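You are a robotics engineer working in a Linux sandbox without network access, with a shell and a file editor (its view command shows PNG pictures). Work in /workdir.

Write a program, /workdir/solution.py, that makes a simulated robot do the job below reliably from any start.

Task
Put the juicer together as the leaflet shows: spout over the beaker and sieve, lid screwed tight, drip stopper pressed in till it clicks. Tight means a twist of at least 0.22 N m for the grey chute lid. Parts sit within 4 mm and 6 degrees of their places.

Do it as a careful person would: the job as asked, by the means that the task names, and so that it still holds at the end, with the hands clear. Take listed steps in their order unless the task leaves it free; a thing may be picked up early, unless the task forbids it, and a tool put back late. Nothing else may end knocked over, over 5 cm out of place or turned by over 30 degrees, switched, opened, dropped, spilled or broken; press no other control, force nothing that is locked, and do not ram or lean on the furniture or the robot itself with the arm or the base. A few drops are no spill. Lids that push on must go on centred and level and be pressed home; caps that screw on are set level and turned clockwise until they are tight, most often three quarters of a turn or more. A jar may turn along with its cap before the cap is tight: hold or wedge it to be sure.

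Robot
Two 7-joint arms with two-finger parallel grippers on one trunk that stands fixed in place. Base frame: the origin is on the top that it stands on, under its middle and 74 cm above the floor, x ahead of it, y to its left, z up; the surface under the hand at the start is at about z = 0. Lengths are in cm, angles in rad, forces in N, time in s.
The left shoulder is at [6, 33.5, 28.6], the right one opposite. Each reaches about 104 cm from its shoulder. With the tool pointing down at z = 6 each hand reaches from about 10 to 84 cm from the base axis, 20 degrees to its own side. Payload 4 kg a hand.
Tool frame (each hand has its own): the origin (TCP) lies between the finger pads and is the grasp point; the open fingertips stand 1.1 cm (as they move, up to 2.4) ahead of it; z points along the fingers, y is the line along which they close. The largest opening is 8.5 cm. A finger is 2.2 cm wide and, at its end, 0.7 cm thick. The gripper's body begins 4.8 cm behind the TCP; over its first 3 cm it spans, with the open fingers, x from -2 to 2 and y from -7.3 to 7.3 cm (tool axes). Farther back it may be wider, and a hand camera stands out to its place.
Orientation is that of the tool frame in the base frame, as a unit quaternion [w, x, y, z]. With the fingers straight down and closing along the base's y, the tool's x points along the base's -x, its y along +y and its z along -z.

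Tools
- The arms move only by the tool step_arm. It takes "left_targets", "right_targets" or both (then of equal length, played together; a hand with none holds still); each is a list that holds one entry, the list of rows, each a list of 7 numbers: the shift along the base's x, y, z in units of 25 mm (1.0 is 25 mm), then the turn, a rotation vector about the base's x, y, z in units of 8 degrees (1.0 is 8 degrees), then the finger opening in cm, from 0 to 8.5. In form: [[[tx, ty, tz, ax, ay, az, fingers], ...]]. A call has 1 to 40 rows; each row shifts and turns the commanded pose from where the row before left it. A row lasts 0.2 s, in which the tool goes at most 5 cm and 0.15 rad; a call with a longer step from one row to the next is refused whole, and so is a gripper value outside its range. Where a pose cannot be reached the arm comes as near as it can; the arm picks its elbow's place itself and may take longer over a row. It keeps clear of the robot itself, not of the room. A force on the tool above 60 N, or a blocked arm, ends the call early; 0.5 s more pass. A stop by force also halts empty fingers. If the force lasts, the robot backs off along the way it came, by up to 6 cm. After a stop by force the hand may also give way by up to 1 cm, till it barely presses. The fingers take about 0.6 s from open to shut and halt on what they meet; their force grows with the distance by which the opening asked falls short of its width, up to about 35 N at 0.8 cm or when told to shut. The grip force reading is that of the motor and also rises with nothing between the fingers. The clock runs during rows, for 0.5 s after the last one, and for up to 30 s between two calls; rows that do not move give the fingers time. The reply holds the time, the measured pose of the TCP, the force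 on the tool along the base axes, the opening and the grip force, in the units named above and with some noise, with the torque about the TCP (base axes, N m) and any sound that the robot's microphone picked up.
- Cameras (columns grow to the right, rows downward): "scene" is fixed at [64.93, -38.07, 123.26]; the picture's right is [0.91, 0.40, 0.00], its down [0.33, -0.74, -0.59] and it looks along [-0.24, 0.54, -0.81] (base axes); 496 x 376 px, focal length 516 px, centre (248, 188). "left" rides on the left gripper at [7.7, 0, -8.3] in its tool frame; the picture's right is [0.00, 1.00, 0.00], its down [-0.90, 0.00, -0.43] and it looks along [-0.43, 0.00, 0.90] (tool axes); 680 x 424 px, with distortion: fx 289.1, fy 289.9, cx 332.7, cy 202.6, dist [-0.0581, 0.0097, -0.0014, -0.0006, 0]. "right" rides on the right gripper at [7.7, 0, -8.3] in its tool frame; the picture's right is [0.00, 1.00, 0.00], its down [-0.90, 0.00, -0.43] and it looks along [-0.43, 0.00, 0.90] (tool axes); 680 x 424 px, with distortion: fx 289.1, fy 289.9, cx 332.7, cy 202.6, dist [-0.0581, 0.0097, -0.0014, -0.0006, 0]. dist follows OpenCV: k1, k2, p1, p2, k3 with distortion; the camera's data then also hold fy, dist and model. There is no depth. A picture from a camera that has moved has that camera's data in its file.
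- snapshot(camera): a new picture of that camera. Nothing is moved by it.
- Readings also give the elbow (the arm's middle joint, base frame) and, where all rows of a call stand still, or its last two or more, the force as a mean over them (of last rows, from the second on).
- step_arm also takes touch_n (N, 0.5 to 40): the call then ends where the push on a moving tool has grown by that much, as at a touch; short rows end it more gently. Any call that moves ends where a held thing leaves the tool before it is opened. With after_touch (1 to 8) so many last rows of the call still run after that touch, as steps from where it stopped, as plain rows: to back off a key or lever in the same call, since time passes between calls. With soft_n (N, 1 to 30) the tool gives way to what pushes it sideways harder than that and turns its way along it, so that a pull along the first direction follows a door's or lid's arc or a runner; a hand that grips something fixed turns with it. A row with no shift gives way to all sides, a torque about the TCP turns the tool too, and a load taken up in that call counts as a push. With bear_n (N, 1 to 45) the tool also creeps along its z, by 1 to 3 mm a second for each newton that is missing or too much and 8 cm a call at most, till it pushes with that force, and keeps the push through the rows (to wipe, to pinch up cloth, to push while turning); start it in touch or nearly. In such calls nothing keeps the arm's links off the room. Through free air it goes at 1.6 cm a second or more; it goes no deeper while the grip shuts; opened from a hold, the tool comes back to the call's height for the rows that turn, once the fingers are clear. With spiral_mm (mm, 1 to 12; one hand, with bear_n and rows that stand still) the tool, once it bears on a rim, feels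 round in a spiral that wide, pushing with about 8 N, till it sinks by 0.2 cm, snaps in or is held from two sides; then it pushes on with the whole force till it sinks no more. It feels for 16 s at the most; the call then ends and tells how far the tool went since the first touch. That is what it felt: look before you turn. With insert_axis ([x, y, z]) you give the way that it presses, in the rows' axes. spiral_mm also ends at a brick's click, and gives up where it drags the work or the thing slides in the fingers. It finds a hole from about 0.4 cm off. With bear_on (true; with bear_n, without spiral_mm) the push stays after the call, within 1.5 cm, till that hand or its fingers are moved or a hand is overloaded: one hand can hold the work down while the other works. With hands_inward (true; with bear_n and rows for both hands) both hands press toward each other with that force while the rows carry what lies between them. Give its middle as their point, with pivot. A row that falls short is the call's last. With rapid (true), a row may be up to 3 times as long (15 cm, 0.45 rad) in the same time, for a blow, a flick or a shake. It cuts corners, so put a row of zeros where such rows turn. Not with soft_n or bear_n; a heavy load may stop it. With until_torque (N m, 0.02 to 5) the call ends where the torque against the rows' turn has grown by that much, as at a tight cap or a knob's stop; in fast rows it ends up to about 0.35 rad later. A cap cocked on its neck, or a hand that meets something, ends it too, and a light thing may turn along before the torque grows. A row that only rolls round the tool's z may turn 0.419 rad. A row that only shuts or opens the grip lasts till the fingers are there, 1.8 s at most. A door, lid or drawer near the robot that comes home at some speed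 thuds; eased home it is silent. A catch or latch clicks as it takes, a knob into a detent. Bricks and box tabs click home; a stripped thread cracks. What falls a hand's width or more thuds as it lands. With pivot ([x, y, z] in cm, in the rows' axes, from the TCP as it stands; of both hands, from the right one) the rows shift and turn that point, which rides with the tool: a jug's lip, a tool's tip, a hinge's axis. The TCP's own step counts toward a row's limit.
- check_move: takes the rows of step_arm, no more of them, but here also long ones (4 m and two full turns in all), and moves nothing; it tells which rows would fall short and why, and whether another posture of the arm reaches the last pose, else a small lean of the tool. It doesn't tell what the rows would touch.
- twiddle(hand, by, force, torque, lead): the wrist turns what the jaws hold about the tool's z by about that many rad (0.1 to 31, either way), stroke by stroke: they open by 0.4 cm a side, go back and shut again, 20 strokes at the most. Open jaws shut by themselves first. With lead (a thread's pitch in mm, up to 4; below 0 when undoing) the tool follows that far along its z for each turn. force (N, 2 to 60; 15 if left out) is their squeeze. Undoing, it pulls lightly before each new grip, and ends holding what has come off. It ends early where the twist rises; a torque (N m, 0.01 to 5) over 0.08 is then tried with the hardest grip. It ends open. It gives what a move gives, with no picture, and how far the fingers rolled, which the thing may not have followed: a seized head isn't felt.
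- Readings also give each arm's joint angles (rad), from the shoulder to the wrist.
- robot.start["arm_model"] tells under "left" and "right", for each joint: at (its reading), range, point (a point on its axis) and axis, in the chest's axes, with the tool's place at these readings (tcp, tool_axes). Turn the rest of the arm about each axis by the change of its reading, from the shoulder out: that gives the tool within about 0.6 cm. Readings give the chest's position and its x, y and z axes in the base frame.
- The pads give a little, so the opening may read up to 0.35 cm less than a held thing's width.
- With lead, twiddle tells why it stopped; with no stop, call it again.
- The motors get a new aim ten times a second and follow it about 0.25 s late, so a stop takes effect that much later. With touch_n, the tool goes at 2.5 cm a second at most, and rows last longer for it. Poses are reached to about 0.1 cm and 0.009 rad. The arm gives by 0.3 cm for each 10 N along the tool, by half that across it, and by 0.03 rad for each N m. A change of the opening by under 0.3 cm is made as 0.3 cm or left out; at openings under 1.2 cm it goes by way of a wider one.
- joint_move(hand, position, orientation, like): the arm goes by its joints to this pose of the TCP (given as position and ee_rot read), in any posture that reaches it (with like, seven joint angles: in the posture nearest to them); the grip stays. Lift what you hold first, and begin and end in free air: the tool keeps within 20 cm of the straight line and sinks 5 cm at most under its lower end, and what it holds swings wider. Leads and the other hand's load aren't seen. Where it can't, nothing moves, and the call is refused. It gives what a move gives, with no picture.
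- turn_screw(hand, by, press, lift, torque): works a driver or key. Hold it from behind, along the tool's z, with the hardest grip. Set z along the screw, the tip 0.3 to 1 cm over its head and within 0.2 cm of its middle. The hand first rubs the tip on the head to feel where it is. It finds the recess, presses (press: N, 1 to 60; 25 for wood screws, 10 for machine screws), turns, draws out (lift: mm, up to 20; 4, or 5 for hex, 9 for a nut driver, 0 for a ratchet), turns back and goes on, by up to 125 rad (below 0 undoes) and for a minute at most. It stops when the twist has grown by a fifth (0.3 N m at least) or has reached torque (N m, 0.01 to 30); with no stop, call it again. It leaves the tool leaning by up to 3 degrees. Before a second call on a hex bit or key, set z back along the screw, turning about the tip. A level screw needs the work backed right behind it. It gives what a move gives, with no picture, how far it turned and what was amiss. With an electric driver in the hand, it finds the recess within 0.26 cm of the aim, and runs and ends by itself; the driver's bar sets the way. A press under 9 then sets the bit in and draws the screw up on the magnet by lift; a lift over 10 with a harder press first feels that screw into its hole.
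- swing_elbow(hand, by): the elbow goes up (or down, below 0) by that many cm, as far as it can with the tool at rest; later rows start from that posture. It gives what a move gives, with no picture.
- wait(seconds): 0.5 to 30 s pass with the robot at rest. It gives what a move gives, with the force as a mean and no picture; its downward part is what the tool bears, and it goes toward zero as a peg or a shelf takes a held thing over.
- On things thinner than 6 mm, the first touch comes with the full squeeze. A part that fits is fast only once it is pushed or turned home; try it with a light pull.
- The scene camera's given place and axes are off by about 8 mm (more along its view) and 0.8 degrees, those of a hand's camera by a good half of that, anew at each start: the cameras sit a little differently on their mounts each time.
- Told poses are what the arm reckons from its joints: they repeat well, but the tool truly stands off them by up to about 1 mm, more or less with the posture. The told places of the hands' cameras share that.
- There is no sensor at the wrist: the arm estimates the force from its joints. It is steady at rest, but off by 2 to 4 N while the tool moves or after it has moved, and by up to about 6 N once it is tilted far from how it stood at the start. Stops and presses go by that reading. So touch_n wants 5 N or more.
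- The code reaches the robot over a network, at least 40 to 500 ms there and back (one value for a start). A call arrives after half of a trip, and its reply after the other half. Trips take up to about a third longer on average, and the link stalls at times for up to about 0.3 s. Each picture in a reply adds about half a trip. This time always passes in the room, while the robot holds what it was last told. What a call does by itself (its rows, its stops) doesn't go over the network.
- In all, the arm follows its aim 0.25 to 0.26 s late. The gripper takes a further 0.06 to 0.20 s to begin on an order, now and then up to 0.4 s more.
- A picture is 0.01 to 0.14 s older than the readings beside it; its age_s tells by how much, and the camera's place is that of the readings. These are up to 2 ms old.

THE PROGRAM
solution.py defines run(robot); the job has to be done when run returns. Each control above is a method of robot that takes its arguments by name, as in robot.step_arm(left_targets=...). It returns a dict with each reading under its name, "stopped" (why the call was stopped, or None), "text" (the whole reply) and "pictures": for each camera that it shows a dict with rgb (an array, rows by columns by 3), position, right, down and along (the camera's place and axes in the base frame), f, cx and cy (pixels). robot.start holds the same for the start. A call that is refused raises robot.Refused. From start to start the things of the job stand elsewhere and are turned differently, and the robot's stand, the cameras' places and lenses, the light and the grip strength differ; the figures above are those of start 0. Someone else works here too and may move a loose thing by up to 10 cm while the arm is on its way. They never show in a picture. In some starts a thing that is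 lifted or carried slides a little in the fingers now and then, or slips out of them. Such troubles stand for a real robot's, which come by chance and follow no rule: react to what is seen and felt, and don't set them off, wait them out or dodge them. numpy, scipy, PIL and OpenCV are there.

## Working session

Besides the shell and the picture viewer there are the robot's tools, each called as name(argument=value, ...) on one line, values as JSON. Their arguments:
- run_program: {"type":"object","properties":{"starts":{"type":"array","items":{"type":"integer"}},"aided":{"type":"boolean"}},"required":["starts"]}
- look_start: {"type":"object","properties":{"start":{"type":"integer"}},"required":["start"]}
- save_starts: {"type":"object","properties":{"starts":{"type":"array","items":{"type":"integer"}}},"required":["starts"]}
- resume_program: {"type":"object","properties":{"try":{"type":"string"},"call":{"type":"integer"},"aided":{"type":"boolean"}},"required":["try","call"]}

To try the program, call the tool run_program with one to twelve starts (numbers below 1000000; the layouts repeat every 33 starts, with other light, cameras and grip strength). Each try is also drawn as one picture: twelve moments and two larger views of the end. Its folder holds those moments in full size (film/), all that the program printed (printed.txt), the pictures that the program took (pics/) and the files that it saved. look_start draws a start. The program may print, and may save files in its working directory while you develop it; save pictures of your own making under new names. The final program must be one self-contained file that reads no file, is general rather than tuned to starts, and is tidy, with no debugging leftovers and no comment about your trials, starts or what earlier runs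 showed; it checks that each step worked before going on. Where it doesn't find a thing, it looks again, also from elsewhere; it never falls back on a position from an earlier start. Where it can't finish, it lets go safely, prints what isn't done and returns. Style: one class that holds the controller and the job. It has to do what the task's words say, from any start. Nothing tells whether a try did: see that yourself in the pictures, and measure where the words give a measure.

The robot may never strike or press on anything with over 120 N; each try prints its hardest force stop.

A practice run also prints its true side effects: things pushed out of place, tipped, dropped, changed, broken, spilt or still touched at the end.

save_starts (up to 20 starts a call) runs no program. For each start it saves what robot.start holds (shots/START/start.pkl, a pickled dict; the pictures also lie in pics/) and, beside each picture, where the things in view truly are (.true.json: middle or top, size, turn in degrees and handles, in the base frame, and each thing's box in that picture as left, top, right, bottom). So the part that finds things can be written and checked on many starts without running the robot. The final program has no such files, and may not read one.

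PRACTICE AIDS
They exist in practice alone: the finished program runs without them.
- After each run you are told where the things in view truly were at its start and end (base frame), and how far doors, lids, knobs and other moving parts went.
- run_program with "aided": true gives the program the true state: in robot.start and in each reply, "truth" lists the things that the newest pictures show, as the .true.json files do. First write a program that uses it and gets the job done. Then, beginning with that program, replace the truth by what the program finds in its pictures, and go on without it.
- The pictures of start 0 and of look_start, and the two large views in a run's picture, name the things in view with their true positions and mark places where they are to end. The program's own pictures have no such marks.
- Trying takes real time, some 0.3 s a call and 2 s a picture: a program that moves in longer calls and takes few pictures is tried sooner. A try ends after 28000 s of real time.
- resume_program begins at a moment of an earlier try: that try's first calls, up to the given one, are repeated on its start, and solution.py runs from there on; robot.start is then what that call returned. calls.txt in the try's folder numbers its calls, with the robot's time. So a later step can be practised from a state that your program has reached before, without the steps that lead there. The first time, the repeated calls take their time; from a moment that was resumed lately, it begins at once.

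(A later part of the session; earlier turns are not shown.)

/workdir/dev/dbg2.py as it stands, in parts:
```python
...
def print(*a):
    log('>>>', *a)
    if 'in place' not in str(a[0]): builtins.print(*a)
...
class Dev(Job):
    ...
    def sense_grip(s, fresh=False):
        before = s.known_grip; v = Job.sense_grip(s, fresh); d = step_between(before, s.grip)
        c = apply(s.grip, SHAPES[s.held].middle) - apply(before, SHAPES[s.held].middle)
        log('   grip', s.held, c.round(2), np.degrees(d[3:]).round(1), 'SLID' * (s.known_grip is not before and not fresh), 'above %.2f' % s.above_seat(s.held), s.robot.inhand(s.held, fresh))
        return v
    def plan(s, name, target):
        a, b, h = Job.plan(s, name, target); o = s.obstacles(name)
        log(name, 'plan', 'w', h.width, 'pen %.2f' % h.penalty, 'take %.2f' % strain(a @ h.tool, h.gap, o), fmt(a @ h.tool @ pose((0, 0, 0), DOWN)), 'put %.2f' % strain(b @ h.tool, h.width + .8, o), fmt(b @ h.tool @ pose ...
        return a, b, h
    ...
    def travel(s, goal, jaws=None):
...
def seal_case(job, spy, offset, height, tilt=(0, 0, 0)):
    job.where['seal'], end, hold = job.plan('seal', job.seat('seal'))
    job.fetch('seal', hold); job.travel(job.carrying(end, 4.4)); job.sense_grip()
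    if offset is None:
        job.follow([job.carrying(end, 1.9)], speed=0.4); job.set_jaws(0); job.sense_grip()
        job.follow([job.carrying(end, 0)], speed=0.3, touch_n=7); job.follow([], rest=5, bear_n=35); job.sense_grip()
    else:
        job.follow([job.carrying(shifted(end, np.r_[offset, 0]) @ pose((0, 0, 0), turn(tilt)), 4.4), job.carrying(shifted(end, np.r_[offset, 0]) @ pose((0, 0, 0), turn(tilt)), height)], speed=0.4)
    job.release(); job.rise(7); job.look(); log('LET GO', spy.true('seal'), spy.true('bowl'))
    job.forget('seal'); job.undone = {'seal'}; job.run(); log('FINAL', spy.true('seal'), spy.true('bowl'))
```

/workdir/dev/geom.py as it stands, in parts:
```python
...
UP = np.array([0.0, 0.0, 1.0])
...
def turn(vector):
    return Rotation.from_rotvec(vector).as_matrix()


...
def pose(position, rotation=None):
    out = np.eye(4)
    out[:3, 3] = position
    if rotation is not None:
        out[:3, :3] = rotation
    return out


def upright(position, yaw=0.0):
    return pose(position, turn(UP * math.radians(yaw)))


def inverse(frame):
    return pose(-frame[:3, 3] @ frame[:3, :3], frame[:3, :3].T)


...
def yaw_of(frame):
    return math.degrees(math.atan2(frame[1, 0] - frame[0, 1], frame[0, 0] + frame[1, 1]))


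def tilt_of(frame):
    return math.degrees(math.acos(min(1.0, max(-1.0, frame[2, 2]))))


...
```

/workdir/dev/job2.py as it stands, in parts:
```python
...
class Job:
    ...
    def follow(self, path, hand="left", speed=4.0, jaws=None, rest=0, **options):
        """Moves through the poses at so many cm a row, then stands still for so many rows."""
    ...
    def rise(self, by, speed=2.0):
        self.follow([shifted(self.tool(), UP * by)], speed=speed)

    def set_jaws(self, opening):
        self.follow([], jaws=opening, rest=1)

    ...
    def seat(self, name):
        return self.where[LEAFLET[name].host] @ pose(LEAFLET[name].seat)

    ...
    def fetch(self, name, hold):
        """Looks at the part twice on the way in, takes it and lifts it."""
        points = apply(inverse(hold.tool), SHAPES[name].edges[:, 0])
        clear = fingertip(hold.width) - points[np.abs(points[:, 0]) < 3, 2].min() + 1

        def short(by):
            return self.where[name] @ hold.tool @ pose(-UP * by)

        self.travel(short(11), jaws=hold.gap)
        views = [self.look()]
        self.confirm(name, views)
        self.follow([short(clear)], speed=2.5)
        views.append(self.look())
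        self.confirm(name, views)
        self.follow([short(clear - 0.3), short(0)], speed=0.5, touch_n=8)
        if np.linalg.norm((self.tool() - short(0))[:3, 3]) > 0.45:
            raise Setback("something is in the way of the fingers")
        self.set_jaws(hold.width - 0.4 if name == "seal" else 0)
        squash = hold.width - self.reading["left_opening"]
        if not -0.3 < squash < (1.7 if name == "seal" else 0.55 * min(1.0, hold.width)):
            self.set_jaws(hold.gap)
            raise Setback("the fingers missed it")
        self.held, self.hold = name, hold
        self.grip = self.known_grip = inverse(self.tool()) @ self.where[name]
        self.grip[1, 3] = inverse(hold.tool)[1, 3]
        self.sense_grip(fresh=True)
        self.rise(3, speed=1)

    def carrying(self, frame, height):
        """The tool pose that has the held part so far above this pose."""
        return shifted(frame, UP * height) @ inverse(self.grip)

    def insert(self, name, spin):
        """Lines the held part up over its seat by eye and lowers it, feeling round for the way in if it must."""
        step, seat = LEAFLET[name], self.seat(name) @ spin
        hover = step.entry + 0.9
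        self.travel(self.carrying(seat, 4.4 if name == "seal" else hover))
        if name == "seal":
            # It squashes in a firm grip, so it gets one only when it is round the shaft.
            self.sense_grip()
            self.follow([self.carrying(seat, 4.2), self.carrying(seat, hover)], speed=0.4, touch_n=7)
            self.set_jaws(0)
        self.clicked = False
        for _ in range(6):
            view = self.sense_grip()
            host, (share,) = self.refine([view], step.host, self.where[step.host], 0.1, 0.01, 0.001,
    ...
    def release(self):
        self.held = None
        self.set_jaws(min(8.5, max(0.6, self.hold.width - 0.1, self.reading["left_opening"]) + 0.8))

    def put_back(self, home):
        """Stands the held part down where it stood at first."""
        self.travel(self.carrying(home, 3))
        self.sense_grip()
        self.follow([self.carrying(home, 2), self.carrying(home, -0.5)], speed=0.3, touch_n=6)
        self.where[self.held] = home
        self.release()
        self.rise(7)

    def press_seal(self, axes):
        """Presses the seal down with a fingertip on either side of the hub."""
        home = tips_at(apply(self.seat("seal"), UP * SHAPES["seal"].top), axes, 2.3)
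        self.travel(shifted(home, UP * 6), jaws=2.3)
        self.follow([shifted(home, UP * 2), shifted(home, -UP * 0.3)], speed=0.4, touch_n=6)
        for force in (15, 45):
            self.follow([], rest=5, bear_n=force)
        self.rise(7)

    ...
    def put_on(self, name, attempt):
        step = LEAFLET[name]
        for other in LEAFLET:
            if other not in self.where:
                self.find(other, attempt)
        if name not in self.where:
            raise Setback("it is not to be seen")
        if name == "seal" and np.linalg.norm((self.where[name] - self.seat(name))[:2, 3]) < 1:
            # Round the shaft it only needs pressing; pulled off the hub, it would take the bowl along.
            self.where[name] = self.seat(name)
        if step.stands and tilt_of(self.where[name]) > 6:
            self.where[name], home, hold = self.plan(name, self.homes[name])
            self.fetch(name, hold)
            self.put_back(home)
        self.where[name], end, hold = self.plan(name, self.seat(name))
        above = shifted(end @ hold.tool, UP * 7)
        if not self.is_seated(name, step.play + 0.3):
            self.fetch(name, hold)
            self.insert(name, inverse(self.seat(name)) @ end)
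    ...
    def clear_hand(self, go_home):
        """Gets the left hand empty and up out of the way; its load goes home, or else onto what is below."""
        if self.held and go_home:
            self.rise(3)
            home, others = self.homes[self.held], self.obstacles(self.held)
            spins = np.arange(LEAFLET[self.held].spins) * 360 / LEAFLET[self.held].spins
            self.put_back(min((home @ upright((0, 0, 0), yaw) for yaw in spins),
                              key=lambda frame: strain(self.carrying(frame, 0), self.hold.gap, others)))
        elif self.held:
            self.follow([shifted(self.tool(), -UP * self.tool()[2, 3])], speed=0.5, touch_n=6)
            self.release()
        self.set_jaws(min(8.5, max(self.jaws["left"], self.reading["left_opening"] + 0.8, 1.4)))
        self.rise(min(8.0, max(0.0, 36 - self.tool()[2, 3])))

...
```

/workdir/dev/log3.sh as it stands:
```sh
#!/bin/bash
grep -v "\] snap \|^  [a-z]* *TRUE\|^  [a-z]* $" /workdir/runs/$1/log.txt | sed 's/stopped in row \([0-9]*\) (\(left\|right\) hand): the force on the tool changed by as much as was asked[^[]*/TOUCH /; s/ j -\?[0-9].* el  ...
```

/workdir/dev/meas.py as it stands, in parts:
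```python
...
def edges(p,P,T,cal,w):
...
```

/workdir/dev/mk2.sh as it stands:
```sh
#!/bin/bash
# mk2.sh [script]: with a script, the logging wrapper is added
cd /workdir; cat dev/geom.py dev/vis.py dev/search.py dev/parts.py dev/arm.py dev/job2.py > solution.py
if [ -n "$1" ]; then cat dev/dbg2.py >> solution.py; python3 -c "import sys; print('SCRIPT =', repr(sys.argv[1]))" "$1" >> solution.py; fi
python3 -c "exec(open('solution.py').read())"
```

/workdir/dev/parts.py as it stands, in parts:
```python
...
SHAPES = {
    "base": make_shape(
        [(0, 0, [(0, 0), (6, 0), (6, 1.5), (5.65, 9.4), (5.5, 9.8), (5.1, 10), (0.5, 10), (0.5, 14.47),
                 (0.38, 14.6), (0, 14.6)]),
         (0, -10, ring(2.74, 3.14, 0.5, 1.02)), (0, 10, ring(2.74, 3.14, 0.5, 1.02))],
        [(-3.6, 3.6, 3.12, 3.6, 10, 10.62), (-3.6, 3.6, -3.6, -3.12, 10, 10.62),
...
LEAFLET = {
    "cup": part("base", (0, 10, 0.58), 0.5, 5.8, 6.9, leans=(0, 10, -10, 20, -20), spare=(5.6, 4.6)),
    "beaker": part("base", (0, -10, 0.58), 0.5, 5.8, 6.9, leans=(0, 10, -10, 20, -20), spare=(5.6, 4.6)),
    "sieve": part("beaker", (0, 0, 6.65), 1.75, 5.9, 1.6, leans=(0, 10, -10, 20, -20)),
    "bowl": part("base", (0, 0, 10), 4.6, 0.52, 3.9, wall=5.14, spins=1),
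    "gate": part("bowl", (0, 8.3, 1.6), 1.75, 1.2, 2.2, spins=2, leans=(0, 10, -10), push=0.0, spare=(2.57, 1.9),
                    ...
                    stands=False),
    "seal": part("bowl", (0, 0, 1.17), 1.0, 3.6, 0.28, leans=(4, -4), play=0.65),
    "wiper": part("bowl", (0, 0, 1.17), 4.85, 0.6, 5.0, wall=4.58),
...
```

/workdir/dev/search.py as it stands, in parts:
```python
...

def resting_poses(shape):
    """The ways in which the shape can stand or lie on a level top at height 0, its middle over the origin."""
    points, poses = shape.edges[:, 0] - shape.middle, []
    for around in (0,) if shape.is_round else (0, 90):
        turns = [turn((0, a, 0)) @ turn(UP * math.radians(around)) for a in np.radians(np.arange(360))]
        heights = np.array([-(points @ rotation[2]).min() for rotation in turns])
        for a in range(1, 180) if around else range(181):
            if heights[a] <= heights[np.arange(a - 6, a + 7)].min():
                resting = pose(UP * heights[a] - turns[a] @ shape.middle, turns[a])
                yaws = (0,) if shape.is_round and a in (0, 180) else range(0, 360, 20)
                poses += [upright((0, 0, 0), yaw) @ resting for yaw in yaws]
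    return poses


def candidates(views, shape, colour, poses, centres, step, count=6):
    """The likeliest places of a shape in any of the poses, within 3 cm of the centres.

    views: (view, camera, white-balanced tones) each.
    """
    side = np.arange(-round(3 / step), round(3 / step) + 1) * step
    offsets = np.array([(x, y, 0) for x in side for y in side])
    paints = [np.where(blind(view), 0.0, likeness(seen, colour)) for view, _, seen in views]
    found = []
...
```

```bash
cd /workdir/runs && for d in 02[0-9]_* 030* 031* 01[6-9]_*; do [ -f $d/log.txt ] && grep -B3 "RESULT seal" $d/log.txt | grep -A1 "snap" | grep "fit seal" | awk -v d=$d '{printf "%s %s; ", d, $NF}'; done; echo; grep -h "heard" 02[0-9]_*/log.txt | grep -o "heard[^]]*" | sort | uniq -c | sort -rn | head; grep -h "guesses seal" 028*/log.txt 031*/log.txt | cut -c1-220
```

```text
020_start114 [0.9]; 020_start114 [0.91]; 020_start115 [0.91]; 020_start115 [0.93]; 020_start116 [0.9]; 020_start116 [0.93]; 020_start117 [0.89]; 020_start117 [0.93]; 020_start118 [0.91]; 020_start118 [0.9]; 023_start121 [0.95]; 023_start121 [0.95]; 023_start122 [0.93]; 023_start122 [0.95]; 023_start123 [0.92]; 023_start123 [0.92]; 023_start123 [0.93]; 024_start125 [0.88]; 024_start125 [0.92]; 026_start132 [0.94]; 026_start132 [0.96]; 026_start134 [0.91]; 026_start134 [0.96]; 029_start131 [0.92]; 029_start131 [0.93]; 030_start131 [0.91]; 019_start112 [0.88]; 019_start112 [0.89]; 019_start112 [0.88]; 019_start112 [0.9]; 019_start112 [0.91]; 019_start112 [0.9]; 019_start112 [0.91]; 
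     13 heard: snap'
     10 heard: thud'
      1 heard: thud', 'stops so far: 1, the hardest at 62 N'
      1 heard: snap', 'stops so far: 1, the hardest at 62 N'
   guesses seal 3s 0.03 [26.9 28.7  2. ] t88 | 0.03 [26.8 28.7  2.1] t91 | 0.02 [25.9 28.4  1.7] t179 | 0.02 [25.9 29.3  1.8] t0 TRUE@6 [23.6, 34.9, 13.6] yaw 90.0 tilt 0 z [13.0, 14.3]
   guesses seal 1s 0.83 [23.7 34.9 13.6] t2 | 0.65 [23.7 34.9 13.7] t21 TRUE@6 [23.6, 34.9, 13.6] yaw 90.0 tilt 0 z [13.0, 14.3]
```

```bash
cd /workdir/dev && python3 - <<'E'
s=open('job2.py').read()
s=s.replace('''"""Looks at the part twice on the way in, takes it and lifts it."""''','''"""Looks at the part twice on the way in, and grips it."""''')
s=s.replace('''        self.sense_grip(fresh=True)
        self.rise(3, speed=1)
''','''        self.sense_grip(fresh=True)
''')
s=s.replace('''        hover = step.entry + 0.9
        self.travel(''','''        hover = step.entry + 0.9
        self.rise(3, speed=1)
        self.travel(''')
s=s.replace('''        """Stands the held part down where it stood at first."""
''','''        """Stands the held part down where it stood at first."""
        self.rise(3, speed=1)
''')
s=s.replace('''        if self.held and go_home:
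            self.rise(3)
''','''        if self.held and go_home:
''')
s=s.replace('''    def press_seal(self, axes):''','''    def level_seal(self):
        """Levels a seal that is cocked on the hub right there; pulled off, it would take the bowl along."""
        self.where["seal"], _, hold = self.plan("seal", self.seat("seal"))
        self.fetch("seal", hold)
        self.held = None
        level = self.seat("seal") @ upright((0, 0, 0), yaw_of(inverse(self.seat("seal")) @ self.where["seal"]))
        self.set_jaws(0)
        self.follow([self.carrying(level, LEAFLET["seal"].entry + 0.1)], speed=0.15, touch_n=25)
        self.follow([self.carrying(level, 0)], speed=0.2, touch_n=12)
        self.release()
        self.rise(7)

    def press_seal(self, axes):''')
s=s.replace('''            # Round the shaft it only needs pressing; pulled off the hub, it would take the bowl along.
            self.where[name] = self.seat(name)
''','''            if tilt_of(self.where[name]) > 6:
                self.level_seal()
            self.where[name] = self.seat(name)
''')
open('job2.py','w').write(s)
s=open('parts.py').read()
s=s.replace("leans=(4, -4), play=0.65)","leans=(4, -4), play=0.65, shown=0.7)")
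open('parts.py','w').write(s)
s=open('dbg2.py').read()
s=s.replace("job.fetch('seal', hold); job.travel","job.fetch('seal', hold); job.rise(3, speed=1); job.travel")
open('dbg2.py','w').write(s)
E
printf 'Dev.args=((0,0.45),2.9)\nDev.args=((-0.3,-0.3),2.9,(0.2,0,0))\nDev.args=((0.45,0),2.9)\nDev.args=((-0.45,0.1),2.9)\n' > /tmp/cases.txt
./mk2.sh "restore(job,'026_start131/v131.pkl'); job.jaws['left']=job.reading['left_opening']; Dev.args=None; next_case(); seal_case(job,spy,*Dev.args)"
```

```text
(no output)
```

resume_program(try="026_start131", call=131, aided=true)

```text
start 131: the program ran to its end; ended at 360 s after 42 calls; force stops 0; side effects: none; picture: runs/034_start131/film.png
truly, at the start (base frame, cm): orange beaker middle [41.0, 17.5, 5.1], turned 90.0 degrees; black pulp cup middle [41.7, 51.7, 5.1], turned 90.0 degrees; white sieve middle [41.0, 26.5, 2.4], turned 90.0 degrees; grey juicing bowl middle [20.0, 6.6, 3.9], turned 90.0 degrees; red seal middle [41.0, 33.5, 1.6], turned 90.0 degrees; green wiper ring middle [33.0, 70.5, 3.9], turned 90.0 degrees; strainer basket middle [32.5, 0.5, 4.4], turned 90.0 degrees; brown auger middle [32.5, 10.5, 3.8], turned 90.0 degrees; cream hopper middle [33.9, 58.3, 3.0], turned 90.0 degrees; black pusher middle [21.5, 69.5, 5.3], turned 90.0 degrees; yellow pulp gate middle [41.0, 45.3, 2.7], turned 90.0 degrees; grey chute lid middle [20.7, 57.8, 4.9], turned 90.0 degrees; orange drip stopper middle [41.0, 39.5, 2.4], turned 90.0 degrees; juicer base middle [23.5, 35.0, 8.2], turned 90.0 degrees; juicer board middle [29.5, 35.0, 1.1], turned 90.0 degrees
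truly, at the end (base frame, cm): orange beaker middle [23.6, 25.1, 5.7], turned 45.0 degrees; black pulp cup middle [23.4, 44.9, 5.7], turned 105.0 degrees; white sieve middle [23.6, 25.2, 9.6], turned -15.0 degrees; grey juicing bowl middle [23.5, 35.0, 13.9], turned 90.0 degrees; red seal middle [23.5, 35.0, 12.8], turned 56.0 degrees; green wiper ring middle [33.0, 70.5, 3.9], turned 90.0 degrees; strainer basket middle [32.5, 0.5, 4.4], turned 90.0 degrees; brown auger middle [32.5, 10.5, 3.8], turned 90.0 degrees; cream hopper middle [33.9, 58.3, 3.0], turned 90.0 degrees; black pusher middle [21.5, 69.5, 5.3], turned 90.0 degrees; yellow pulp gate middle [23.5, 43.1, 14.3], turned 90.0 degrees; grey chute lid middle [20.7, 57.8, 4.9], turned 90.0 degrees; orange drip stopper middle [23.5, 26.3, 14.6], turned -5.0 degrees; juicer base middle [23.5, 35.0, 8.2], turned 90.0 degrees; juicer board middle [29.5, 35.0, 1.1], turned 90.0 degrees; juicer leaflet middle [-2.0, 63.5, 13.3], turned 82.0 degrees
CASE Dev.args=((0,0.45),2.9)
The juicer is put together.
```

```bash
cd /workdir/dev && ./log3.sh 034_start131 200 | sed -n '15,$p' | grep -v "^  \[[0-9]*\] [0-9]*s l  .* g 8\.[45]"
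```

```text
  [13] 303s l  [23.92, 35.46, 24.67] yaw 165.4 tilt 3.2 F [1.2, -0.8, 1.1] g 4.28 0.0  
LET GO TRUE@14 [23.8, 35.4, 13.5] yaw 59.0 tilt 19 z [12.2, 14.7] TRUE@14 [23.6, 35.1, 13.9] yaw 91.0 tilt 0 z [10.9, 16.9]
   guesses seal 2s 0.02 [21.3 40.1  2. ] t88 | 0.01 [21.3 41.   1.5] t0 | 0.01 [25.2 30.3  1. ] t0 | 0.01 [22.2 41.5  1.5] t179 TRUE@20 [23.8, 35.4, 13.5] yaw 59.0 tilt 19 z [12.2, 14.7]
   guesses seal 1s 0.80 [23.8 35.3 13.4] t18 | 0.66 [23.8 35.4 13.3] t30 TRUE@20 [23.8, 35.4, 13.5] yaw 59.0 tilt 19 z [12.2, 14.7]
  [21] check_move every row is in reach
seal plan w 3.6 pen 1.10 take 4.20 [23.83 35.6  15.9 ] tilt 18 yaw -119 put 8.67 [23.86 34.52 15.22] tilt 0 yaw -60
  [22] 326s l  [24.99, 38.81, 26.36] yaw -119.0 tilt 18.1 F [0.3, -1.5, 0.0] g 5.25 0.1  
   fit seal moved [-0.07  0.01  0.01] [23.68 35.14 12.76] tilt 20 yaw -119 [0.82]
  [24] 328s l  [24.04, 36.06, 17.32] yaw -118.7 tilt 20.1 F [1.3, -1.1, 2.7] g 5.25 0.0  
   fit seal moved [ 0.02 -0.01  0.08] [23.7  35.13 12.84] tilt 22 yaw -119 [0.76 0.82]
  [26] 330s l {'touch_n': 8} [24.06, 35.68, 15.94] yaw -118.5 tilt 21.6 F [1.5, -2.5, 3.1] g 5.25 0.1  
  [27] 332s l  [24.03, 35.72, 15.96] yaw -118.7 tilt 21.7 F [1.1, -2.4, 2.7] g 3.57 16.2  
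   grip seal [-0.14  0.02  0.01] [-0.1 -0.1  0. ]  above 0.81 true [0. 0. 0.] tilt 19 err [-0.01 -0.09 -0.01]
  [29] 335s l  [24.04, 35.72, 15.96] yaw -118.7 tilt 21.7 F [1.5, -2.8, 2.9] g 3.57 40.5  
  [30] 337s l {'touch_n': 25} [23.39, 34.64, 16.3] yaw -118.7 tilt 0.3 F [0.7, -1.8, 1.6] g 3.57 41.0  
  [31] 339s l {'touch_n': 12} [23.41, 34.65, 16.1] yaw -118.7 tilt 0.3 F [0.3, -1.5, -0.4] g 3.57 40.8  TOUCH 
  [32] 340s l  [23.4, 34.65, 16.19] yaw -118.7 tilt 0.3 F [1.0, -1.0, 0.4] g 4.43 0.0  
  [33] 342s l  [23.4, 34.65, 23.19] yaw -118.7 tilt 0.3 F [0.3, -1.6, -0.1] g 4.43 0.0  
seal plan w 3.6 pen 0.00 take 20.91 [23.66 35.03 14.66] tilt 4 yaw -150 put 30.32 [23.67 34.97 14.66] tilt 4 yaw 165
   RESULT seal True [0. 0. 0.] tilt 0 yaw -150 TRUE@33 [23.5, 35.0, 13.6] yaw 56.0 tilt 4 z [12.8, 14.4]
  [34] 346s l  [23.8, 34.95, 21.71] yaw 165.3 tilt 4.1 F [-0.1, -1.2, 1.5] g 2.35 0.0  
  [35] 350s l {'touch_n': 6} [23.75, 34.83, 16.46] yaw 165.4 tilt 4.1 F [1.0, -1.1, 1.1] g 2.35 0.0  TOUCH 
  [36] 352s l {'bear_n': 15} [23.65, 34.93, 15.91] yaw 165.3 tilt 3.8 F [-0.3, -3.8, 10.3] g 2.35 0.4  
  [37] 354s l {'bear_n': 45} [23.58, 34.96, 15.82] yaw 165.4 tilt 3.6 F [-8.4, 0.9, 46.8] g 2.35 4.5  
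  [38] 355s l  [23.54, 34.95, 17.96] yaw 165.4 tilt 3.8 F [-1.0, -2.1, 1.2] g 2.25 0.0  stopped in row 3 (left hand): the held thing left the tool
  [39] 356s l  [23.54, 34.98, 22.85] yaw 165.3 tilt 3.7 F [-0.2, -1.8, 0.3] g 2.25 0.1  
   fit seal moved [-0.11 -0.04 -0.14] [23.47 34.95 11.94] tilt 1 yaw -150 [0.92]
   fit seal moved [-0.17 -0.03 -0.21] [23.41 34.96 11.86] tilt 2 yaw -150 [0.95]
   RESULT seal True [-0.12 -0.04 -0.14] tilt 1 yaw -150 TRUE@40 [23.5, 35.0, 12.8] yaw 56.0 tilt 0 z [12.1, 13.4]
>>> seal: in place
  [41] 358s l  [23.53, 34.98, 22.86] yaw 165.3 tilt 3.6 F [-0.1, -1.0, -0.2] g 3.04 0.0  
  [42] 360s l  [23.56, 34.95, 30.9] yaw 165.3 tilt 3.5 F [1.3, -1.3, 0.3] g 3.04 0.1  
>>> The juicer is put together.
FINAL TRUE@42 [23.5, 35.0, 12.8] yaw 56.0 tilt 0 z [12.1, 13.4] TRUE@42 [23.5, 35.0, 13.9] yaw 90.0 tilt 0 z [10.9, 16.9]
END 
```

resume_program(try="026_start131", call=131, aided=true)

```text
start 131: the program ran to its end; ended at 361 s after 42 calls; force stops 0; side effects: none; picture: runs/035_start131/film.png
truly, at the start (base frame, cm): orange beaker middle [41.0, 17.5, 5.1], turned 90.0 degrees; black pulp cup middle [41.7, 51.7, 5.1], turned 90.0 degrees; white sieve middle [41.0, 26.5, 2.4], turned 90.0 degrees; grey juicing bowl middle [20.0, 6.6, 3.9], turned 90.0 degrees; red seal middle [41.0, 33.5, 1.6], turned 90.0 degrees; green wiper ring middle [33.0, 70.5, 3.9], turned 90.0 degrees; strainer basket middle [32.5, 0.5, 4.4], turned 90.0 degrees; brown auger middle [32.5, 10.5, 3.8], turned 90.0 degrees; cream hopper middle [33.9, 58.3, 3.0], turned 90.0 degrees; black pusher middle [21.5, 69.5, 5.3], turned 90.0 degrees; yellow pulp gate middle [41.0, 45.3, 2.7], turned 90.0 degrees; grey chute lid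 middle [20.7, 57.8, 4.9], turned 90.0 degrees; orange drip stopper middle [41.0, 39.5, 2.4], turned 90.0 degrees; juicer base middle [23.5, 35.0, 8.2], turned 90.0 degrees; juicer board middle [29.5, 35.0, 1.1], turned 90.0 degrees
truly, at the end (base frame, cm): orange beaker middle [23.6, 25.1, 5.7], turned 45.0 degrees; black pulp cup middle [23.4, 44.9, 5.7], turned 105.0 degrees; white sieve middle [23.6, 25.2, 9.6], turned -15.0 degrees; grey juicing bowl middle [23.6, 35.1, 13.9], turned 91.0 degrees; red seal middle [23.6, 35.0, 12.8], turned 60.0 degrees; green wiper ring middle [33.0, 70.5, 3.9], turned 90.0 degrees; strainer basket middle [32.5, 0.5, 4.4], turned 90.0 degrees; brown auger middle [32.5, 10.5, 3.8], turned 90.0 degrees; cream hopper middle [33.9, 58.3, 3.0], turned 90.0 degrees; black pusher middle [21.5, 69.5, 5.3], turned 90.0 degrees; yellow pulp gate middle [23.5, 43.2, 14.3], turned 91.0 degrees; grey chute lid middle [20.7, 57.8, 4.9], turned 90.0 degrees; orange drip stopper middle [23.7, 26.4, 14.6], turned -4.0 degrees; juicer base middle [23.5, 35.0, 8.2], turned 90.0 degrees; juicer board middle [29.5, 35.0, 1.1], turned 90.0 degrees; juicer leaflet middle [-2.0, 63.5, 13.3], turned 82.0 degrees
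CASE Dev.args=((-0.3,-0.3),2.9,(0.2,0,0))
The juicer is put together.
```

```bash
cd /workdir/dev && ./log3.sh 035_start131 200 | sed -n '15,$p' | grep -v "^  \[[0-9]*\] [0-9]*s l  .* g 8\.[45]"
```

```text
  [13] 303s l  [23.62, 35.25, 24.64] yaw 164.7 tilt 11.6 F [0.8, -0.4, 1.9] g 4.28 0.1  
LET GO TRUE@14 [23.3, 34.7, 13.4] yaw 59.0 tilt 22 z [12.1, 14.7] TRUE@14 [23.6, 35.1, 13.9] yaw 91.0 tilt 0 z [10.9, 16.9]
   guesses seal 2s 0.02 [25.9 28.9  1.2] t0 | 0.02 [25.9 28.9  1.3] t179 | 0.01 [17.7 31.8  2.4] t0 | 0.01 [18.3 32.8  2.5] t91 TRUE@20 [23.3, 34.7, 13.4] yaw 59.0 tilt 22 z [12.1, 14.7]
   guesses seal 1s 0.81 [23.4 34.6 13.4] t22 | 0.61 [23.4 34.6 13.3] t23 TRUE@20 [23.3, 34.7, 13.4] yaw 59.0 tilt 22 z [12.1, 14.7]
  [21] check_move every row is in reach
seal plan w 3.6 pen 1.16 take 9.52 [22.97 33.84 15.81] tilt 5 yaw -133 put 22.52 [23.63 34.92 15.3 ] tilt 20 yaw 120
  [22] 326s l  [23.56, 32.97, 26.83] yaw -132.7 tilt 5.4 F [1.4, -2.0, 0.8] g 5.25 0.1  
   fit seal moved [-0.05 -0.03 -0.23] [23.46 34.79 12.55] tilt 21 yaw -134 [0.86]
  [24] 329s l  [23.07, 33.66, 17.62] yaw -132.5 tilt 5.5 F [-0.3, -2.2, 1.9] g 5.25 0.1  
   fit seal moved [ 0.07 -0.    0.18] [23.53 34.79 12.73] tilt 22 yaw -133 [0.82 0.86]
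  [26] 331s l {'touch_n': 8} [22.99, 33.84, 15.78] yaw -132.4 tilt 4.6 F [0.0, -2.3, 2.0] g 5.25 0.1  
  [27] 333s l  [23.02, 33.86, 15.82] yaw -132.4 tilt 4.7 F [0.3, -0.7, 1.2] g 3.49 12.7  
   grip seal [ 0.03  0.02 -0.04] [ 0.1  0.5 -0.1]  above 0.69 true [0. 0. 0.] tilt 23 err [ 0.04 -0.01 -0.03]
  [29] 335s l  [23.02, 33.86, 15.83] yaw -132.4 tilt 4.7 F [0.1, -0.6, 1.5] g 3.49 41.3  
  [30] 338s l {'touch_n': 25} [23.66, 35.07, 16.29] yaw -133.4 tilt 20.5 F [0.1, -3.0, -0.5] g 3.49 40.7  
  [31] 340s l {'touch_n': 12} [23.68, 35.14, 15.63] yaw -133.4 tilt 20.7 F [0.8, -2.1, 9.8] g 3.49 40.4  
  [32] 341s l  [23.66, 35.14, 15.62] yaw -133.5 tilt 20.7 F [1.1, -0.9, 1.5] g 4.41 0.0  
  [33] 343s l  [23.62, 35.14, 22.37] yaw -133.4 tilt 20.6 F [1.3, -1.0, 1.1] g 4.41 0.0  
seal plan w 3.6 pen 0.00 take 20.91 [23.66 35.03 14.66] tilt 4 yaw -150 put 30.32 [23.67 34.97 14.66] tilt 4 yaw 165
   RESULT seal True [0. 0. 0.] tilt 0 yaw -150 TRUE@33 [23.6, 35.1, 13.1] yaw 60.0 tilt 1 z [12.4, 13.7]
  [34] 347s l  [23.8, 34.96, 21.72] yaw 165.4 tilt 4.3 F [-0.1, 0.1, -0.3] g 2.29 0.0  
  [35] 351s l {'touch_n': 6} [23.71, 34.92, 16.09] yaw 165.5 tilt 3.9 F [-0.4, -0.9, 0.9] g 2.29 0.1  TOUCH 
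  [36] 353s l {'bear_n': 15} [23.69, 35.0, 15.85] yaw 165.6 tilt 3.8 F [-2.9, -0.3, 17.1] g 2.29 0.0  
  [37] 354s l {'bear_n': 45} [23.67, 34.99, 15.8] yaw 165.6 tilt 3.8 F [-10.6, 1.9, 47.6] g 2.39 4.7  
  [38] 356s l  [23.63, 34.97, 17.84] yaw 165.6 tilt 4.0 F [-0.7, -1.4, 1.3] g 2.29 0.1  stopped in row 2 (left hand): the held thing left the tool
  [39] 357s l  [23.7, 34.97, 22.88] yaw 165.6 tilt 3.7 F [0.0, -1.1, 0.2] g 2.29 0.1  
   fit seal moved [-0.03  0.03 -0.15] [23.55 35.02 11.92] tilt 1 yaw -150 [0.92]
   fit seal moved [-0.04  0.03 -0.16] [23.54 35.02 11.91] tilt 2 yaw -150 [0.93]
   RESULT seal True [-0.03  0.03 -0.15] tilt 1 yaw -150 TRUE@40 [23.6, 35.0, 12.8] yaw 60.0 tilt 0 z [12.1, 13.4]
>>> seal: in place
  [41] 359s l  [23.69, 34.98, 22.84] yaw 165.6 tilt 3.8 F [0.0, -1.2, 0.3] g 3.09 0.0  
  [42] 360s l  [23.67, 34.96, 30.82] yaw 165.6 tilt 3.7 F [0.6, -2.0, 1.6] g 3.09 0.1  
>>> The juicer is put together.
FINAL TRUE@42 [23.6, 35.0, 12.8] yaw 60.0 tilt 0 z [12.1, 13.4] TRUE@42 [23.6, 35.1, 13.9] yaw 91.0 tilt 0 z [10.9, 16.9]
END 
```

resume_program(try="026_start131", call=131, aided=true)

```text
start 131: the program ran to its end; ended at 301 s after 11 calls; force stops 0; side effects: juicer seal is still touched; picture: runs/036_start131/film.png
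truly, at the start (base frame, cm): orange beaker middle [41.0, 17.5, 5.1], turned 90.0 degrees; black pulp cup middle [41.7, 51.7, 5.1], turned 90.0 degrees; white sieve middle [41.0, 26.5, 2.4], turned 90.0 degrees; grey juicing bowl middle [20.0, 6.6, 3.9], turned 90.0 degrees; red seal middle [41.0, 33.5, 1.6], turned 90.0 degrees; green wiper ring middle [33.0, 70.5, 3.9], turned 90.0 degrees; strainer basket middle [32.5, 0.5, 4.4], turned 90.0 degrees; brown auger middle [32.5, 10.5, 3.8], turned 90.0 degrees; cream hopper middle [33.9, 58.3, 3.0], turned 90.0 degrees; black pusher middle [21.5, 69.5, 5.3], turned 90.0 degrees; yellow pulp gate middle [41.0, 45.3, 2.7], turned 90.0 degrees; grey chute lid middle [20.7, 57.8, 4.9], turned 90.0 degrees; orange drip stopper middle [41.0, 39.5, 2.4], turned 90.0 degrees; juicer base middle [23.5, 35.0, 8.2], turned 90.0 degrees; juicer board middle [29.5, 35.0, 1.1], turned 90.0 degrees
truly, at the end (base frame, cm): orange beaker middle [23.6, 25.1, 5.7], turned 45.0 degrees; black pulp cup middle [23.4, 44.9, 5.7], turned 105.0 degrees; white sieve middle [23.6, 25.2, 9.6], turned -15.0 degrees; grey juicing bowl middle [23.6, 35.1, 13.9], turned 91.0 degrees; red seal middle [24.2, 35.0, 15.7], turned 60.0 degrees; green wiper ring middle [33.0, 70.5, 3.9], turned 90.0 degrees; strainer basket middle [32.5, 0.5, 4.4], turned 90.0 degrees; brown auger middle [32.5, 10.5, 3.8], turned 90.0 degrees; cream hopper middle [33.9, 58.3, 3.0], turned 90.0 degrees; black pusher middle [21.5, 69.5, 5.3], turned 90.0 degrees; yellow pulp gate middle [23.4, 43.2, 14.3], turned 91.0 degrees; grey chute lid middle [20.7, 57.8, 4.9], turned 90.0 degrees; orange drip stopper middle [23.7, 26.4, 14.6], turned -4.0 degrees; juicer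 base middle [23.5, 35.0, 8.2], turned 90.0 degrees; juicer board middle [29.5, 35.0, 1.1], turned 90.0 degrees; juicer leaflet middle [-2.0, 63.5, 13.3], turned 82.0 degrees
CASE Dev.args=((0.45,0),2.9)
Traceback (most recent call last):
  File "solution.py", line 1295, in run
    try: exec(SCRIPT, dict(globals(), job=job, spy=spy, robot=robot))
         ~~~~^^^^^^^^^^^^^^^^^^^^^^^^^^^^^^^^^^^^^^^^^^^^^^^^^^^^^^^^
  File "<string>", line 1, in <module>
  File "solution.py", line 1305, in seal_case
    job.follow([job.carrying(shifted(end, np.r_[offset, 0]) @ pose((0, 0, 0), turn(tilt)), 4.4), job.carrying(shifted(end, np.r_[offset, 0]) @ pose((0, 0, 0), turn(tilt)), height)], speed=0.4)
    ~~~~~~~~~~^^^^^^^^^^^^^^^^^^^^^^^^^^^^^^^^^^^^^^^^^^^^^^^^^^^^^^^^^^^^^^^^^^^^^^^^^^^^^^^^^^^^^^^^^^^^^^^^^^^^^^^^^^^^^^^^^^^^^^^^^^^^^^^^^^^^^^^^^^^^^^^^^^^^^^^^^^^^^^^^^^^^^^^^^^^^^^^^^^
  File "solution.py", line 669, in follow
    raise Setback("it slipped out of the fingers")
<run_path>.Setback: it slipped out of the fingers
```

resume_program(try="026_start131", call=131, aided=true)

```text
start 131: the program ran to its end; ended at 362 s after 42 calls; force stops 0; side effects: none; picture: runs/037_start131/film.png
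truly, at the start (base frame, cm): orange beaker middle [41.0, 17.5, 5.1], turned 90.0 degrees; black pulp cup middle [41.7, 51.7, 5.1], turned 90.0 degrees; white sieve middle [41.0, 26.5, 2.4], turned 90.0 degrees; grey juicing bowl middle [20.0, 6.6, 3.9], turned 90.0 degrees; red seal middle [41.0, 33.5, 1.6], turned 90.0 degrees; green wiper ring middle [33.0, 70.5, 3.9], turned 90.0 degrees; strainer basket middle [32.5, 0.5, 4.4], turned 90.0 degrees; brown auger middle [32.5, 10.5, 3.8], turned 90.0 degrees; cream hopper middle [33.9, 58.3, 3.0], turned 90.0 degrees; black pusher middle [21.5, 69.5, 5.3], turned 90.0 degrees; yellow pulp gate middle [41.0, 45.3, 2.7], turned 90.0 degrees; grey chute lid middle [20.7, 57.8, 4.9], turned 90.0 degrees; orange drip stopper middle [41.0, 39.5, 2.4], turned 90.0 degrees; juicer base middle [23.5, 35.0, 8.2], turned 90.0 degrees; juicer board middle [29.5, 35.0, 1.1], turned 90.0 degrees
truly, at the end (base frame, cm): orange beaker middle [23.6, 25.1, 5.7], turned 45.0 degrees; black pulp cup middle [23.4, 44.9, 5.7], turned 105.0 degrees; white sieve middle [23.7, 25.2, 9.6], turned -15.0 degrees; grey juicing bowl middle [23.6, 35.1, 13.9], turned 90.0 degrees; red seal middle [23.6, 35.1, 12.8], turned 61.0 degrees; green wiper ring middle [33.0, 70.5, 3.9], turned 90.0 degrees; strainer basket middle [32.5, 0.5, 4.4], turned 90.0 degrees; brown auger middle [32.5, 10.5, 3.8], turned 90.0 degrees; cream hopper middle [33.9, 58.3, 3.0], turned 90.0 degrees; black pusher middle [21.5, 69.5, 5.3], turned 90.0 degrees; yellow pulp gate middle [23.6, 43.2, 14.3], turned 90.0 degrees; grey chute lid middle [20.7, 57.8, 4.9], turned 90.0 degrees; orange drip stopper middle [23.6, 26.4, 14.6], turned -5.0 degrees; juicer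 base middle [23.5, 35.0, 8.2], turned 90.0 degrees; juicer board middle [29.5, 35.0, 1.1], turned 90.0 degrees; juicer leaflet middle [-2.0, 63.5, 13.3], turned 82.0 degrees
CASE Dev.args=((-0.45,0.1),2.9)
The juicer is put together.
```

```bash
cd /workdir/dev && for r in 036 037; do ./log3.sh ${r}_start131 200 | grep "LET GO\|plan\|>>>\|FINAL\|touch_n': 25\|touch_n': 12\|RESULT"; done
```

```text
seal plan w 3.6 pen 0.00 take 0.03 [41.15 33.47  3.53] tilt 4 yaw -165 put 30.32 [23.67 34.97 14.66] tilt 4 yaw 165
seal plan w 3.6 pen 0.00 take 0.03 [41.15 33.47  3.53] tilt 4 yaw -165 put 30.32 [23.67 34.97 14.66] tilt 4 yaw 165
LET GO TRUE@14 [23.2, 35.2, 13.4] yaw 61.0 tilt 23 z [12.1, 14.7] TRUE@14 [23.6, 35.1, 13.9] yaw 91.0 tilt 0 z [10.9, 16.9]
seal plan w 3.6 pen 0.61 take 12.02 [22.97 35.48 15.76] tilt 7 yaw 162 put 33.92 [24.17 34.84 15.11] tilt 20 yaw 165
  [30] 340s l {'touch_n': 25} [24.09, 34.89, 16.13] yaw 162.7 tilt 20.1 F [-0.6, -2.0, 0.1] g 3.53 40.8  
  [31] 342s l {'touch_n': 12} [24.17, 34.91, 15.42] yaw 162.7 tilt 20.1 F [-3.3, -0.3, 9.3] g 3.53 40.6  
seal plan w 3.6 pen 0.00 take 20.91 [23.66 35.03 14.66] tilt 4 yaw -150 put 30.32 [23.67 34.97 14.66] tilt 4 yaw 165
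   RESULT seal True [0. 0. 0.] tilt 0 yaw -150 TRUE@33 [23.7, 35.1, 13.1] yaw 61.0 tilt 0 z [12.5, 13.8]
   RESULT seal True [-0.    0.05 -0.12] tilt 1 yaw -150 TRUE@40 [23.6, 35.1, 12.8] yaw 61.0 tilt 0 z [12.1, 13.4]
>>> seal: in place
>>> The juicer is put together.
FINAL TRUE@42 [23.6, 35.1, 12.8] yaw 61.0 tilt 0 z [12.1, 13.4] TRUE@42 [23.6, 35.1, 13.9] yaw 90.0 tilt 0 z [10.9, 16.9]
```

```bash
cd /workdir/dev && cat > /tmp/rp.py <<'E'
for f in ('geom','vis','search','parts'): exec(open(f'/workdir/dev/{f}.py').read())
for n in LEAFLET: print(n, sorted({round(tilt_of(p)) for p in resting_poses(SHAPES[n])}), len(resting_poses(SHAPES[n])))
E
python3 /tmp/rp.py > /tmp/before.txt
python3 - <<'E'
s=open('search.py').read()
old=s[s.index('def resting_poses'):s.index('def candidates')]
new='''def centre_of_mass(shape):
    x, y, r0, z0, r1, z1 = shape.cones.T
    volumes = np.r_[(r0 * r0 + r0 * r1 + r1 * r1) * (z1 - z0) * math.pi / 3, np.diff(shape.boxes).prod((1, 2))]
    return volumes @ np.vstack([np.c_[x, y, (z0 + z1) / 2], shape.boxes.mean(2)]) / volumes.sum()


def resting_poses(shape):
    """The ways in which the shape can stand or lie over the origin, on a level top at height 0."""
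    centre, poses = centre_of_mass(shape), []
    for around in (0,) if shape.is_round else (0, 90):
        turns = [turn((0, a, 0)) @ turn(UP * math.radians(around)) for a in np.radians(np.arange(360))]
        heights = np.array([((centre - shape.edges[:, 0]) @ rotation[2]).max() for rotation in turns])
        for a in range(1, 180) if around else range(181):
            if heights[a] <= heights[np.arange(a - 6, a + 7)].min():
                resting = pose(UP * heights[a] - turns[a] @ centre, turns[a])
                yaws = (0,) if shape.is_round and a in (0, 180) else range(0, 360, 20)
                poses += [upright((0, 0, 0), yaw) @ resting for yaw in yaws]
    return poses


'''
open('search.py','w').write(s.replace(old,new))
E
python3 /tmp/rp.py > /tmp/after.txt; paste /tmp/before.txt /tmp/after.txt | column -t -s $'\t'; cd ../runs; grep -h "DROP" 0*/log.txt | cut -c1-80; grep -h "guesses" 02[0-6]*/log.txt | grep -v "tilt 0 z\|tilt [0-9] z" | grep TRUE | awk '{print $2, $(NF-4), $(NF-3)}' | sort | uniq -c
```

```text
   DROP basket [34.36 12.74 10.39] tilt 1 yaw 148
   DROP cup [28.96 46.72 13.58] tilt 0 yaw -128
   DROP sieve [31.83 24.01 11.92] tilt 0 yaw 180
   DROP gate [36.41 45.29 11.96] tilt 0 yaw -180
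   DROP seal [36.63 34.07 18.94] tilt 0 yaw -165
   DROP auger [32.79 16.82 13.12] tilt 1 yaw 159
   DROP beaker [36.16 18.88  5.77] tilt 0 yaw 154
   DROP bowl [26.17 16.02 16.27] tilt 0 yaw 0
   DROP sieve [23.5 25.  13.5] tilt 0 yaw 120
   DROP bowl [23.42 35.   16.72] tilt 0 yaw 0
   DROP seal [23.49 35.02 18.83] tilt 0 yaw -165
   DROP wiper [23.4  35.   18.88] tilt 0 yaw 180
   DROP basket [23.36 34.99 20.04] tilt 0 yaw 179
   DROP lid [23.4  34.94 21.09] tilt 0 yaw -165
   DROP hopper [23.55 35.02 26.22] tilt 0 yaw 179
   DROP bowl [23.84 10.87 12.26] tilt 0 yaw 1
   DROP beaker [23.46 25.03 13.52] tilt 0 yaw 120
   DROP stopper [38.59 36.06 10.78] tilt 0 yaw -150
   DROP wiper [35.25 53.19 11.87] tilt 0 yaw -144
      6 basket tilt 77
      9 beaker tilt 59
      6 beaker tilt 88
      2 cup tilt 88
      1 gate tilt 90
      3 hopper tilt 38
     10 seal tilt 16
      2 seal tilt 21
      2 seal tilt 22
      2 sieve tilt 58
      7 stopper tilt 109
      4 stopper tilt 111
      2 stopper tilt 140
      2 stopper tilt 91
      3 stopper tilt 92
      2 wiper tilt 17
     12 wiper tilt 90bash: column: command not found
```

```bash
paste /tmp/before.txt /tmp/after.txt; cd /workdir/dev; ./log3.sh 026_start133 210 | awk '/DROP/{c++} c>=1' | grep "DROP\|guesses stopper\|plan\|>>>\|fit stopper\|grip stopper\|force" | head -40
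```

```text
cup [0, 88, 180] 20	cup [0, 88, 180] 20
beaker [0, 88, 180] 20	beaker [0, 88, 180] 20
sieve [0, 62, 180] 20	sieve [0, 63, 180] 20
bowl [0, 90, 180] 54	bowl [0, 90, 180] 54
gate [0, 80, 86, 180] 72	gate [0, 90, 180] 72
stopper [0, 63, 90, 180] 38	stopper [0, 90, 180] 20
seal [0, 90, 180] 20	seal [0, 90, 180] 20
wiper [0, 90, 180] 20	wiper [0, 90, 180] 20
basket [0, 79, 180] 20	basket [0, 79, 180] 20
auger [0, 112, 180] 20	auger [0, 111, 180] 20
lid [0, 129, 180] 20	lid [0, 129, 180] 20
hopper [0, 62, 180] 20	hopper [0, 62, 180] 20
pusher [0, 84, 180] 20	pusher [0, 84, 180] 20
   DROP stopper [38.59 36.06 10.78] tilt 0 yaw -150
>>> stopper: dropped on purpose
   guesses stopper 2s 0.66 [36.6 36.8  1.8] t69 | 0.63 [36.2 37.3  1.6] t64 | 0.62 [36.4 37.1  1.3] t0 | 0.18 [40.9 45.3  1.8] t91 TRUE@122 [36.8, 36.7, 1.8] yaw 39.0 tilt 92 z [0.5, 3.0]
stopper plan w 1.7 pen 1.87 take 1.55 [36.63 36.84  3.96] tilt 1 yaw 126 put 2.65 [23.48 24.46 15.42] tilt 70 yaw 90
   fit stopper moved [ 0.01  0.17 -0.17] [37.31 36.08  1.23] tilt 68 yaw 41 [0.83]
   fit stopper moved [-0.02  0.04 -0.15] [37.29 36.12  1.08] tilt 70 yaw 41 [0.83 0.71]
   grip stopper [ 0.11 -0.02 -0.  ] [ 0.   0.1 -0.1]  above -12.35 true [0. 0. 0.] tilt 92 err [-0.07  0.08 -0.2 ]
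   grip stopper [-0.1  -0.02  0.02] [-0.  -0.   0.2]  above 1.87 true [ 0.09  0.06 -0.03] tilt 22 err [0.07 0.33 0.2 ]
   grip stopper [-0.1   0.07  0.  ] [ 0.   0.1 -0.1]  above -0.15 true [ 0.09  0.08 -0.09] tilt 23 err [-0.    0.37  0.18]
   fit stopper moved [ 0.11 -0.15 -0.12] [23.52 26.69 13.31] tilt 1 yaw -0 [0.44]
   fit stopper moved [ 0.04 -0.29 -0.21] [23.45 26.55 13.12] tilt 11 yaw -0 [0.5]
>>> stopper: it does not sit right
   guesses stopper 3s 0.42 [24.3 23.1  1.8] t63 | 0.41 [23.3 22.9  2. ] t63 | 0.39 [24.3 23.4  2. ] t63 | 0.34 [22.6 23.   1.8] t63 TRUE@154 [23.7, 27.9, 14.5] yaw -32.0 tilt 111 z [12.9, 16.0]
   guesses stopper 1s 0.73 [23.7 28.4 13.8] t5 | 0.60 [23.6 28.6 14.1] t34 | 0.56 [23.6 27.1 16.2] t18 | 0.49 [23.5 27.2 15.9] t13 TRUE@154 [23.7, 27.9, 14.5] yaw -32.0 tilt 111 z [12.9, 16.0]
stopper plan w 1.7 pen 0.57 take 0.21 [23.3  25.98 18.81] tilt 28 yaw 76 put 0.60 [23.64 26.15 17.51] tilt 10 yaw 120
   fit stopper moved [-0.81 -0.96  0.09] [22.83 26.53 15.12] tilt 17 yaw 76 [0.53]
   fit stopper moved [ 0.24 -0.32 -0.04] [23.07 26.21 15.08] tilt 16 yaw 76 [0.67 0.36]
>>> stopper: it is no longer where it was
   guesses stopper 3s 0.30 [23.4 23.1  1.8] t63 | 0.20 [23.1 23.   1.8] t63 | 0.16 [23.6 22.9  1.8] t63 | 0.00 [23.4 32.8  1.8] t63 TRUE@167 [23.7, 27.9, 14.5] yaw -32.0 tilt 111 z [12.9, 16.0]
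   guesses stopper 1s 0.57 [23.7 28.4 14.4] t28 | 0.57 [23.6 28.1 14.1] t35 | 0.54 [23.7 27.9 14.6] t33 | 0.53 [23.6 27.1 15.8] t6 TRUE@167 [23.7, 27.9, 14.5] yaw -32.0 tilt 111 z [12.9, 16.0]
stopper plan w 1.7 pen 0.57 take 0.87 [23.66 26.77 16.78] tilt 38 yaw 91 put 0.60 [23.64 26.15 17.51] tilt 10 yaw 120
   fit stopper moved [-0.01 -0.14 -0.33] [23.76 28.83 13.  ] tilt 30 yaw 91 [0.88]
   fit stopper moved [-0.05  0.42 -0.18] [23.71 29.25 12.82] tilt 33 yaw 94 [0.91 0.8 ]
   grip stopper [-0.11 -0.02 -0.04] [ 0.1 -0.1 -0.1]  above -0.51 true [0. 0. 0.] tilt 112 err [ 0.01  0.77 -0.57]
   grip stopper [-0.01 -0.    0.01] [-0.1 -0.   0. ]  above 1.81 true [ 0.04 -0.01  0.04] tilt 144 err [-0.15  0.35 -0.85]
   grip stopper [-0.03 -0.   -0.02] [-0. -0.  0.]  above 0.03 true [-0.01 -0.02  0.03] tilt 144 err [-0.16  0.31 -0.84]
   fit stopper moved [ 0.22 -0.37  0.03] [23.86 26.04 13.47] tilt 1 yaw 121 [0.78]
   fit stopper moved [-0.13  0.04  0.62] [23.52 26.46 14.08] tilt 20 yaw 121 [0.84]
>>> stopper: it does not sit right
   guesses stopper 3s 0.44 [24.7 23.4  1.9] t63 | 0.29 [25.3 24.   2. ] t63 | 0.25 [24.8 23.4  1.9] t63 | 0.00 [24.5 32.8  1.8] t63 TRUE@191 [23.9, 26.0, 15.5] yaw -23.0 tilt 140 z [13.9, 17.2]
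   guesses stopper 1s 0.68 [23.6 26.4 14.9] t35 | 0.60 [23.6 26.  14.8] t19 | 0.60 [23.9 26.4 14.6] t26 | 0.52 [23.7 25.8 15.3] t1 TRUE@191 [23.9, 26.0, 15.5] yaw -23.0 tilt 140 z [13.9, 17.2]
stopper plan w 1.7 pen 0.55 take 0.27 [24.24 24.91 17.29] tilt 35 yaw 117 put 0.62 [23.48 26.44 17.54] tilt 0 yaw 120
   fit stopper moved [0.01 0.12 0.  ] [23.37 27.2  13.92] tilt 35 yaw 117 [0.9]
   fit stopper moved [ 0.09 -0.2   0.23] [23.46 27.   14.15] tilt 37 yaw 117 [0.89 0.88]
   grip stopper [ 0.   -0.01  0.06] [ 0.  -0.1  0. ]  above 0.67 true [0. 0. 0.] tilt 140 err [-0.17  0.37 -0.44]
   grip stopper [-0.04  0.14 -0.  ] [ 0.  -0.1 -0. ]  above 1.71 true [-0.02  0.01 -0.06] tilt 177 err [-0.16  0.   -0.65]
   grip stopper [-0.02 -0.07 -0.01] [-0.1  0.1  0. ]  above 0.02 true [-0.01  0.02 -0.07] tilt 177 err [ 0.04  0.1  -0.65]
   fit stopper moved [-0.11 -0.19 -0.17] [23.73 26.2  13.26] tilt 2 yaw 121 [0.68]
   fit stopper moved [-0.17  0.2   0.25] [23.67 26.59 13.7 ] tilt 1 yaw 121 [0.87]
  [216] 496s r {'bear_n': 45} [23.42, 26.46, 16.56] yaw 70.0 tilt 0.9 F [1.1, -0.6, 4.2] g 0.0 28.0 ['stops so far: 1, the hardest at 62 N'] stopped in row 6 (right hand): the force on the tool passed its limit
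```

```bash
cd /workdir/runs; for d in 026_start133 026_start132; do grep -n "snap\|>>>" $d/log.txt | grep -B1 ">>> \(gate\|bowl\|basket\|lid\|hopper\): in place" | grep -v "^--" | tr '\n' ' '; echo; done
cd ../dev; printf "Dev.drops={'stopper':0.2}\n" > /tmp/cases.txt; grep -c . /tmp/cases.txt
```

```text
150:  [89] snap left 154:>>> bowl: in place 176:  [104] snap left 180:>>> gate: in place 
140:  [82] snap left 144:>>> bowl: in place 166:  [97] snap left 170:>>> gate: in place 307:  [186] snap left 311:>>> basket: in place 367:  [221] snap left 371:>>> lid: in place 393:  [236] snap left 397:>>> hopper: in place 
1
```

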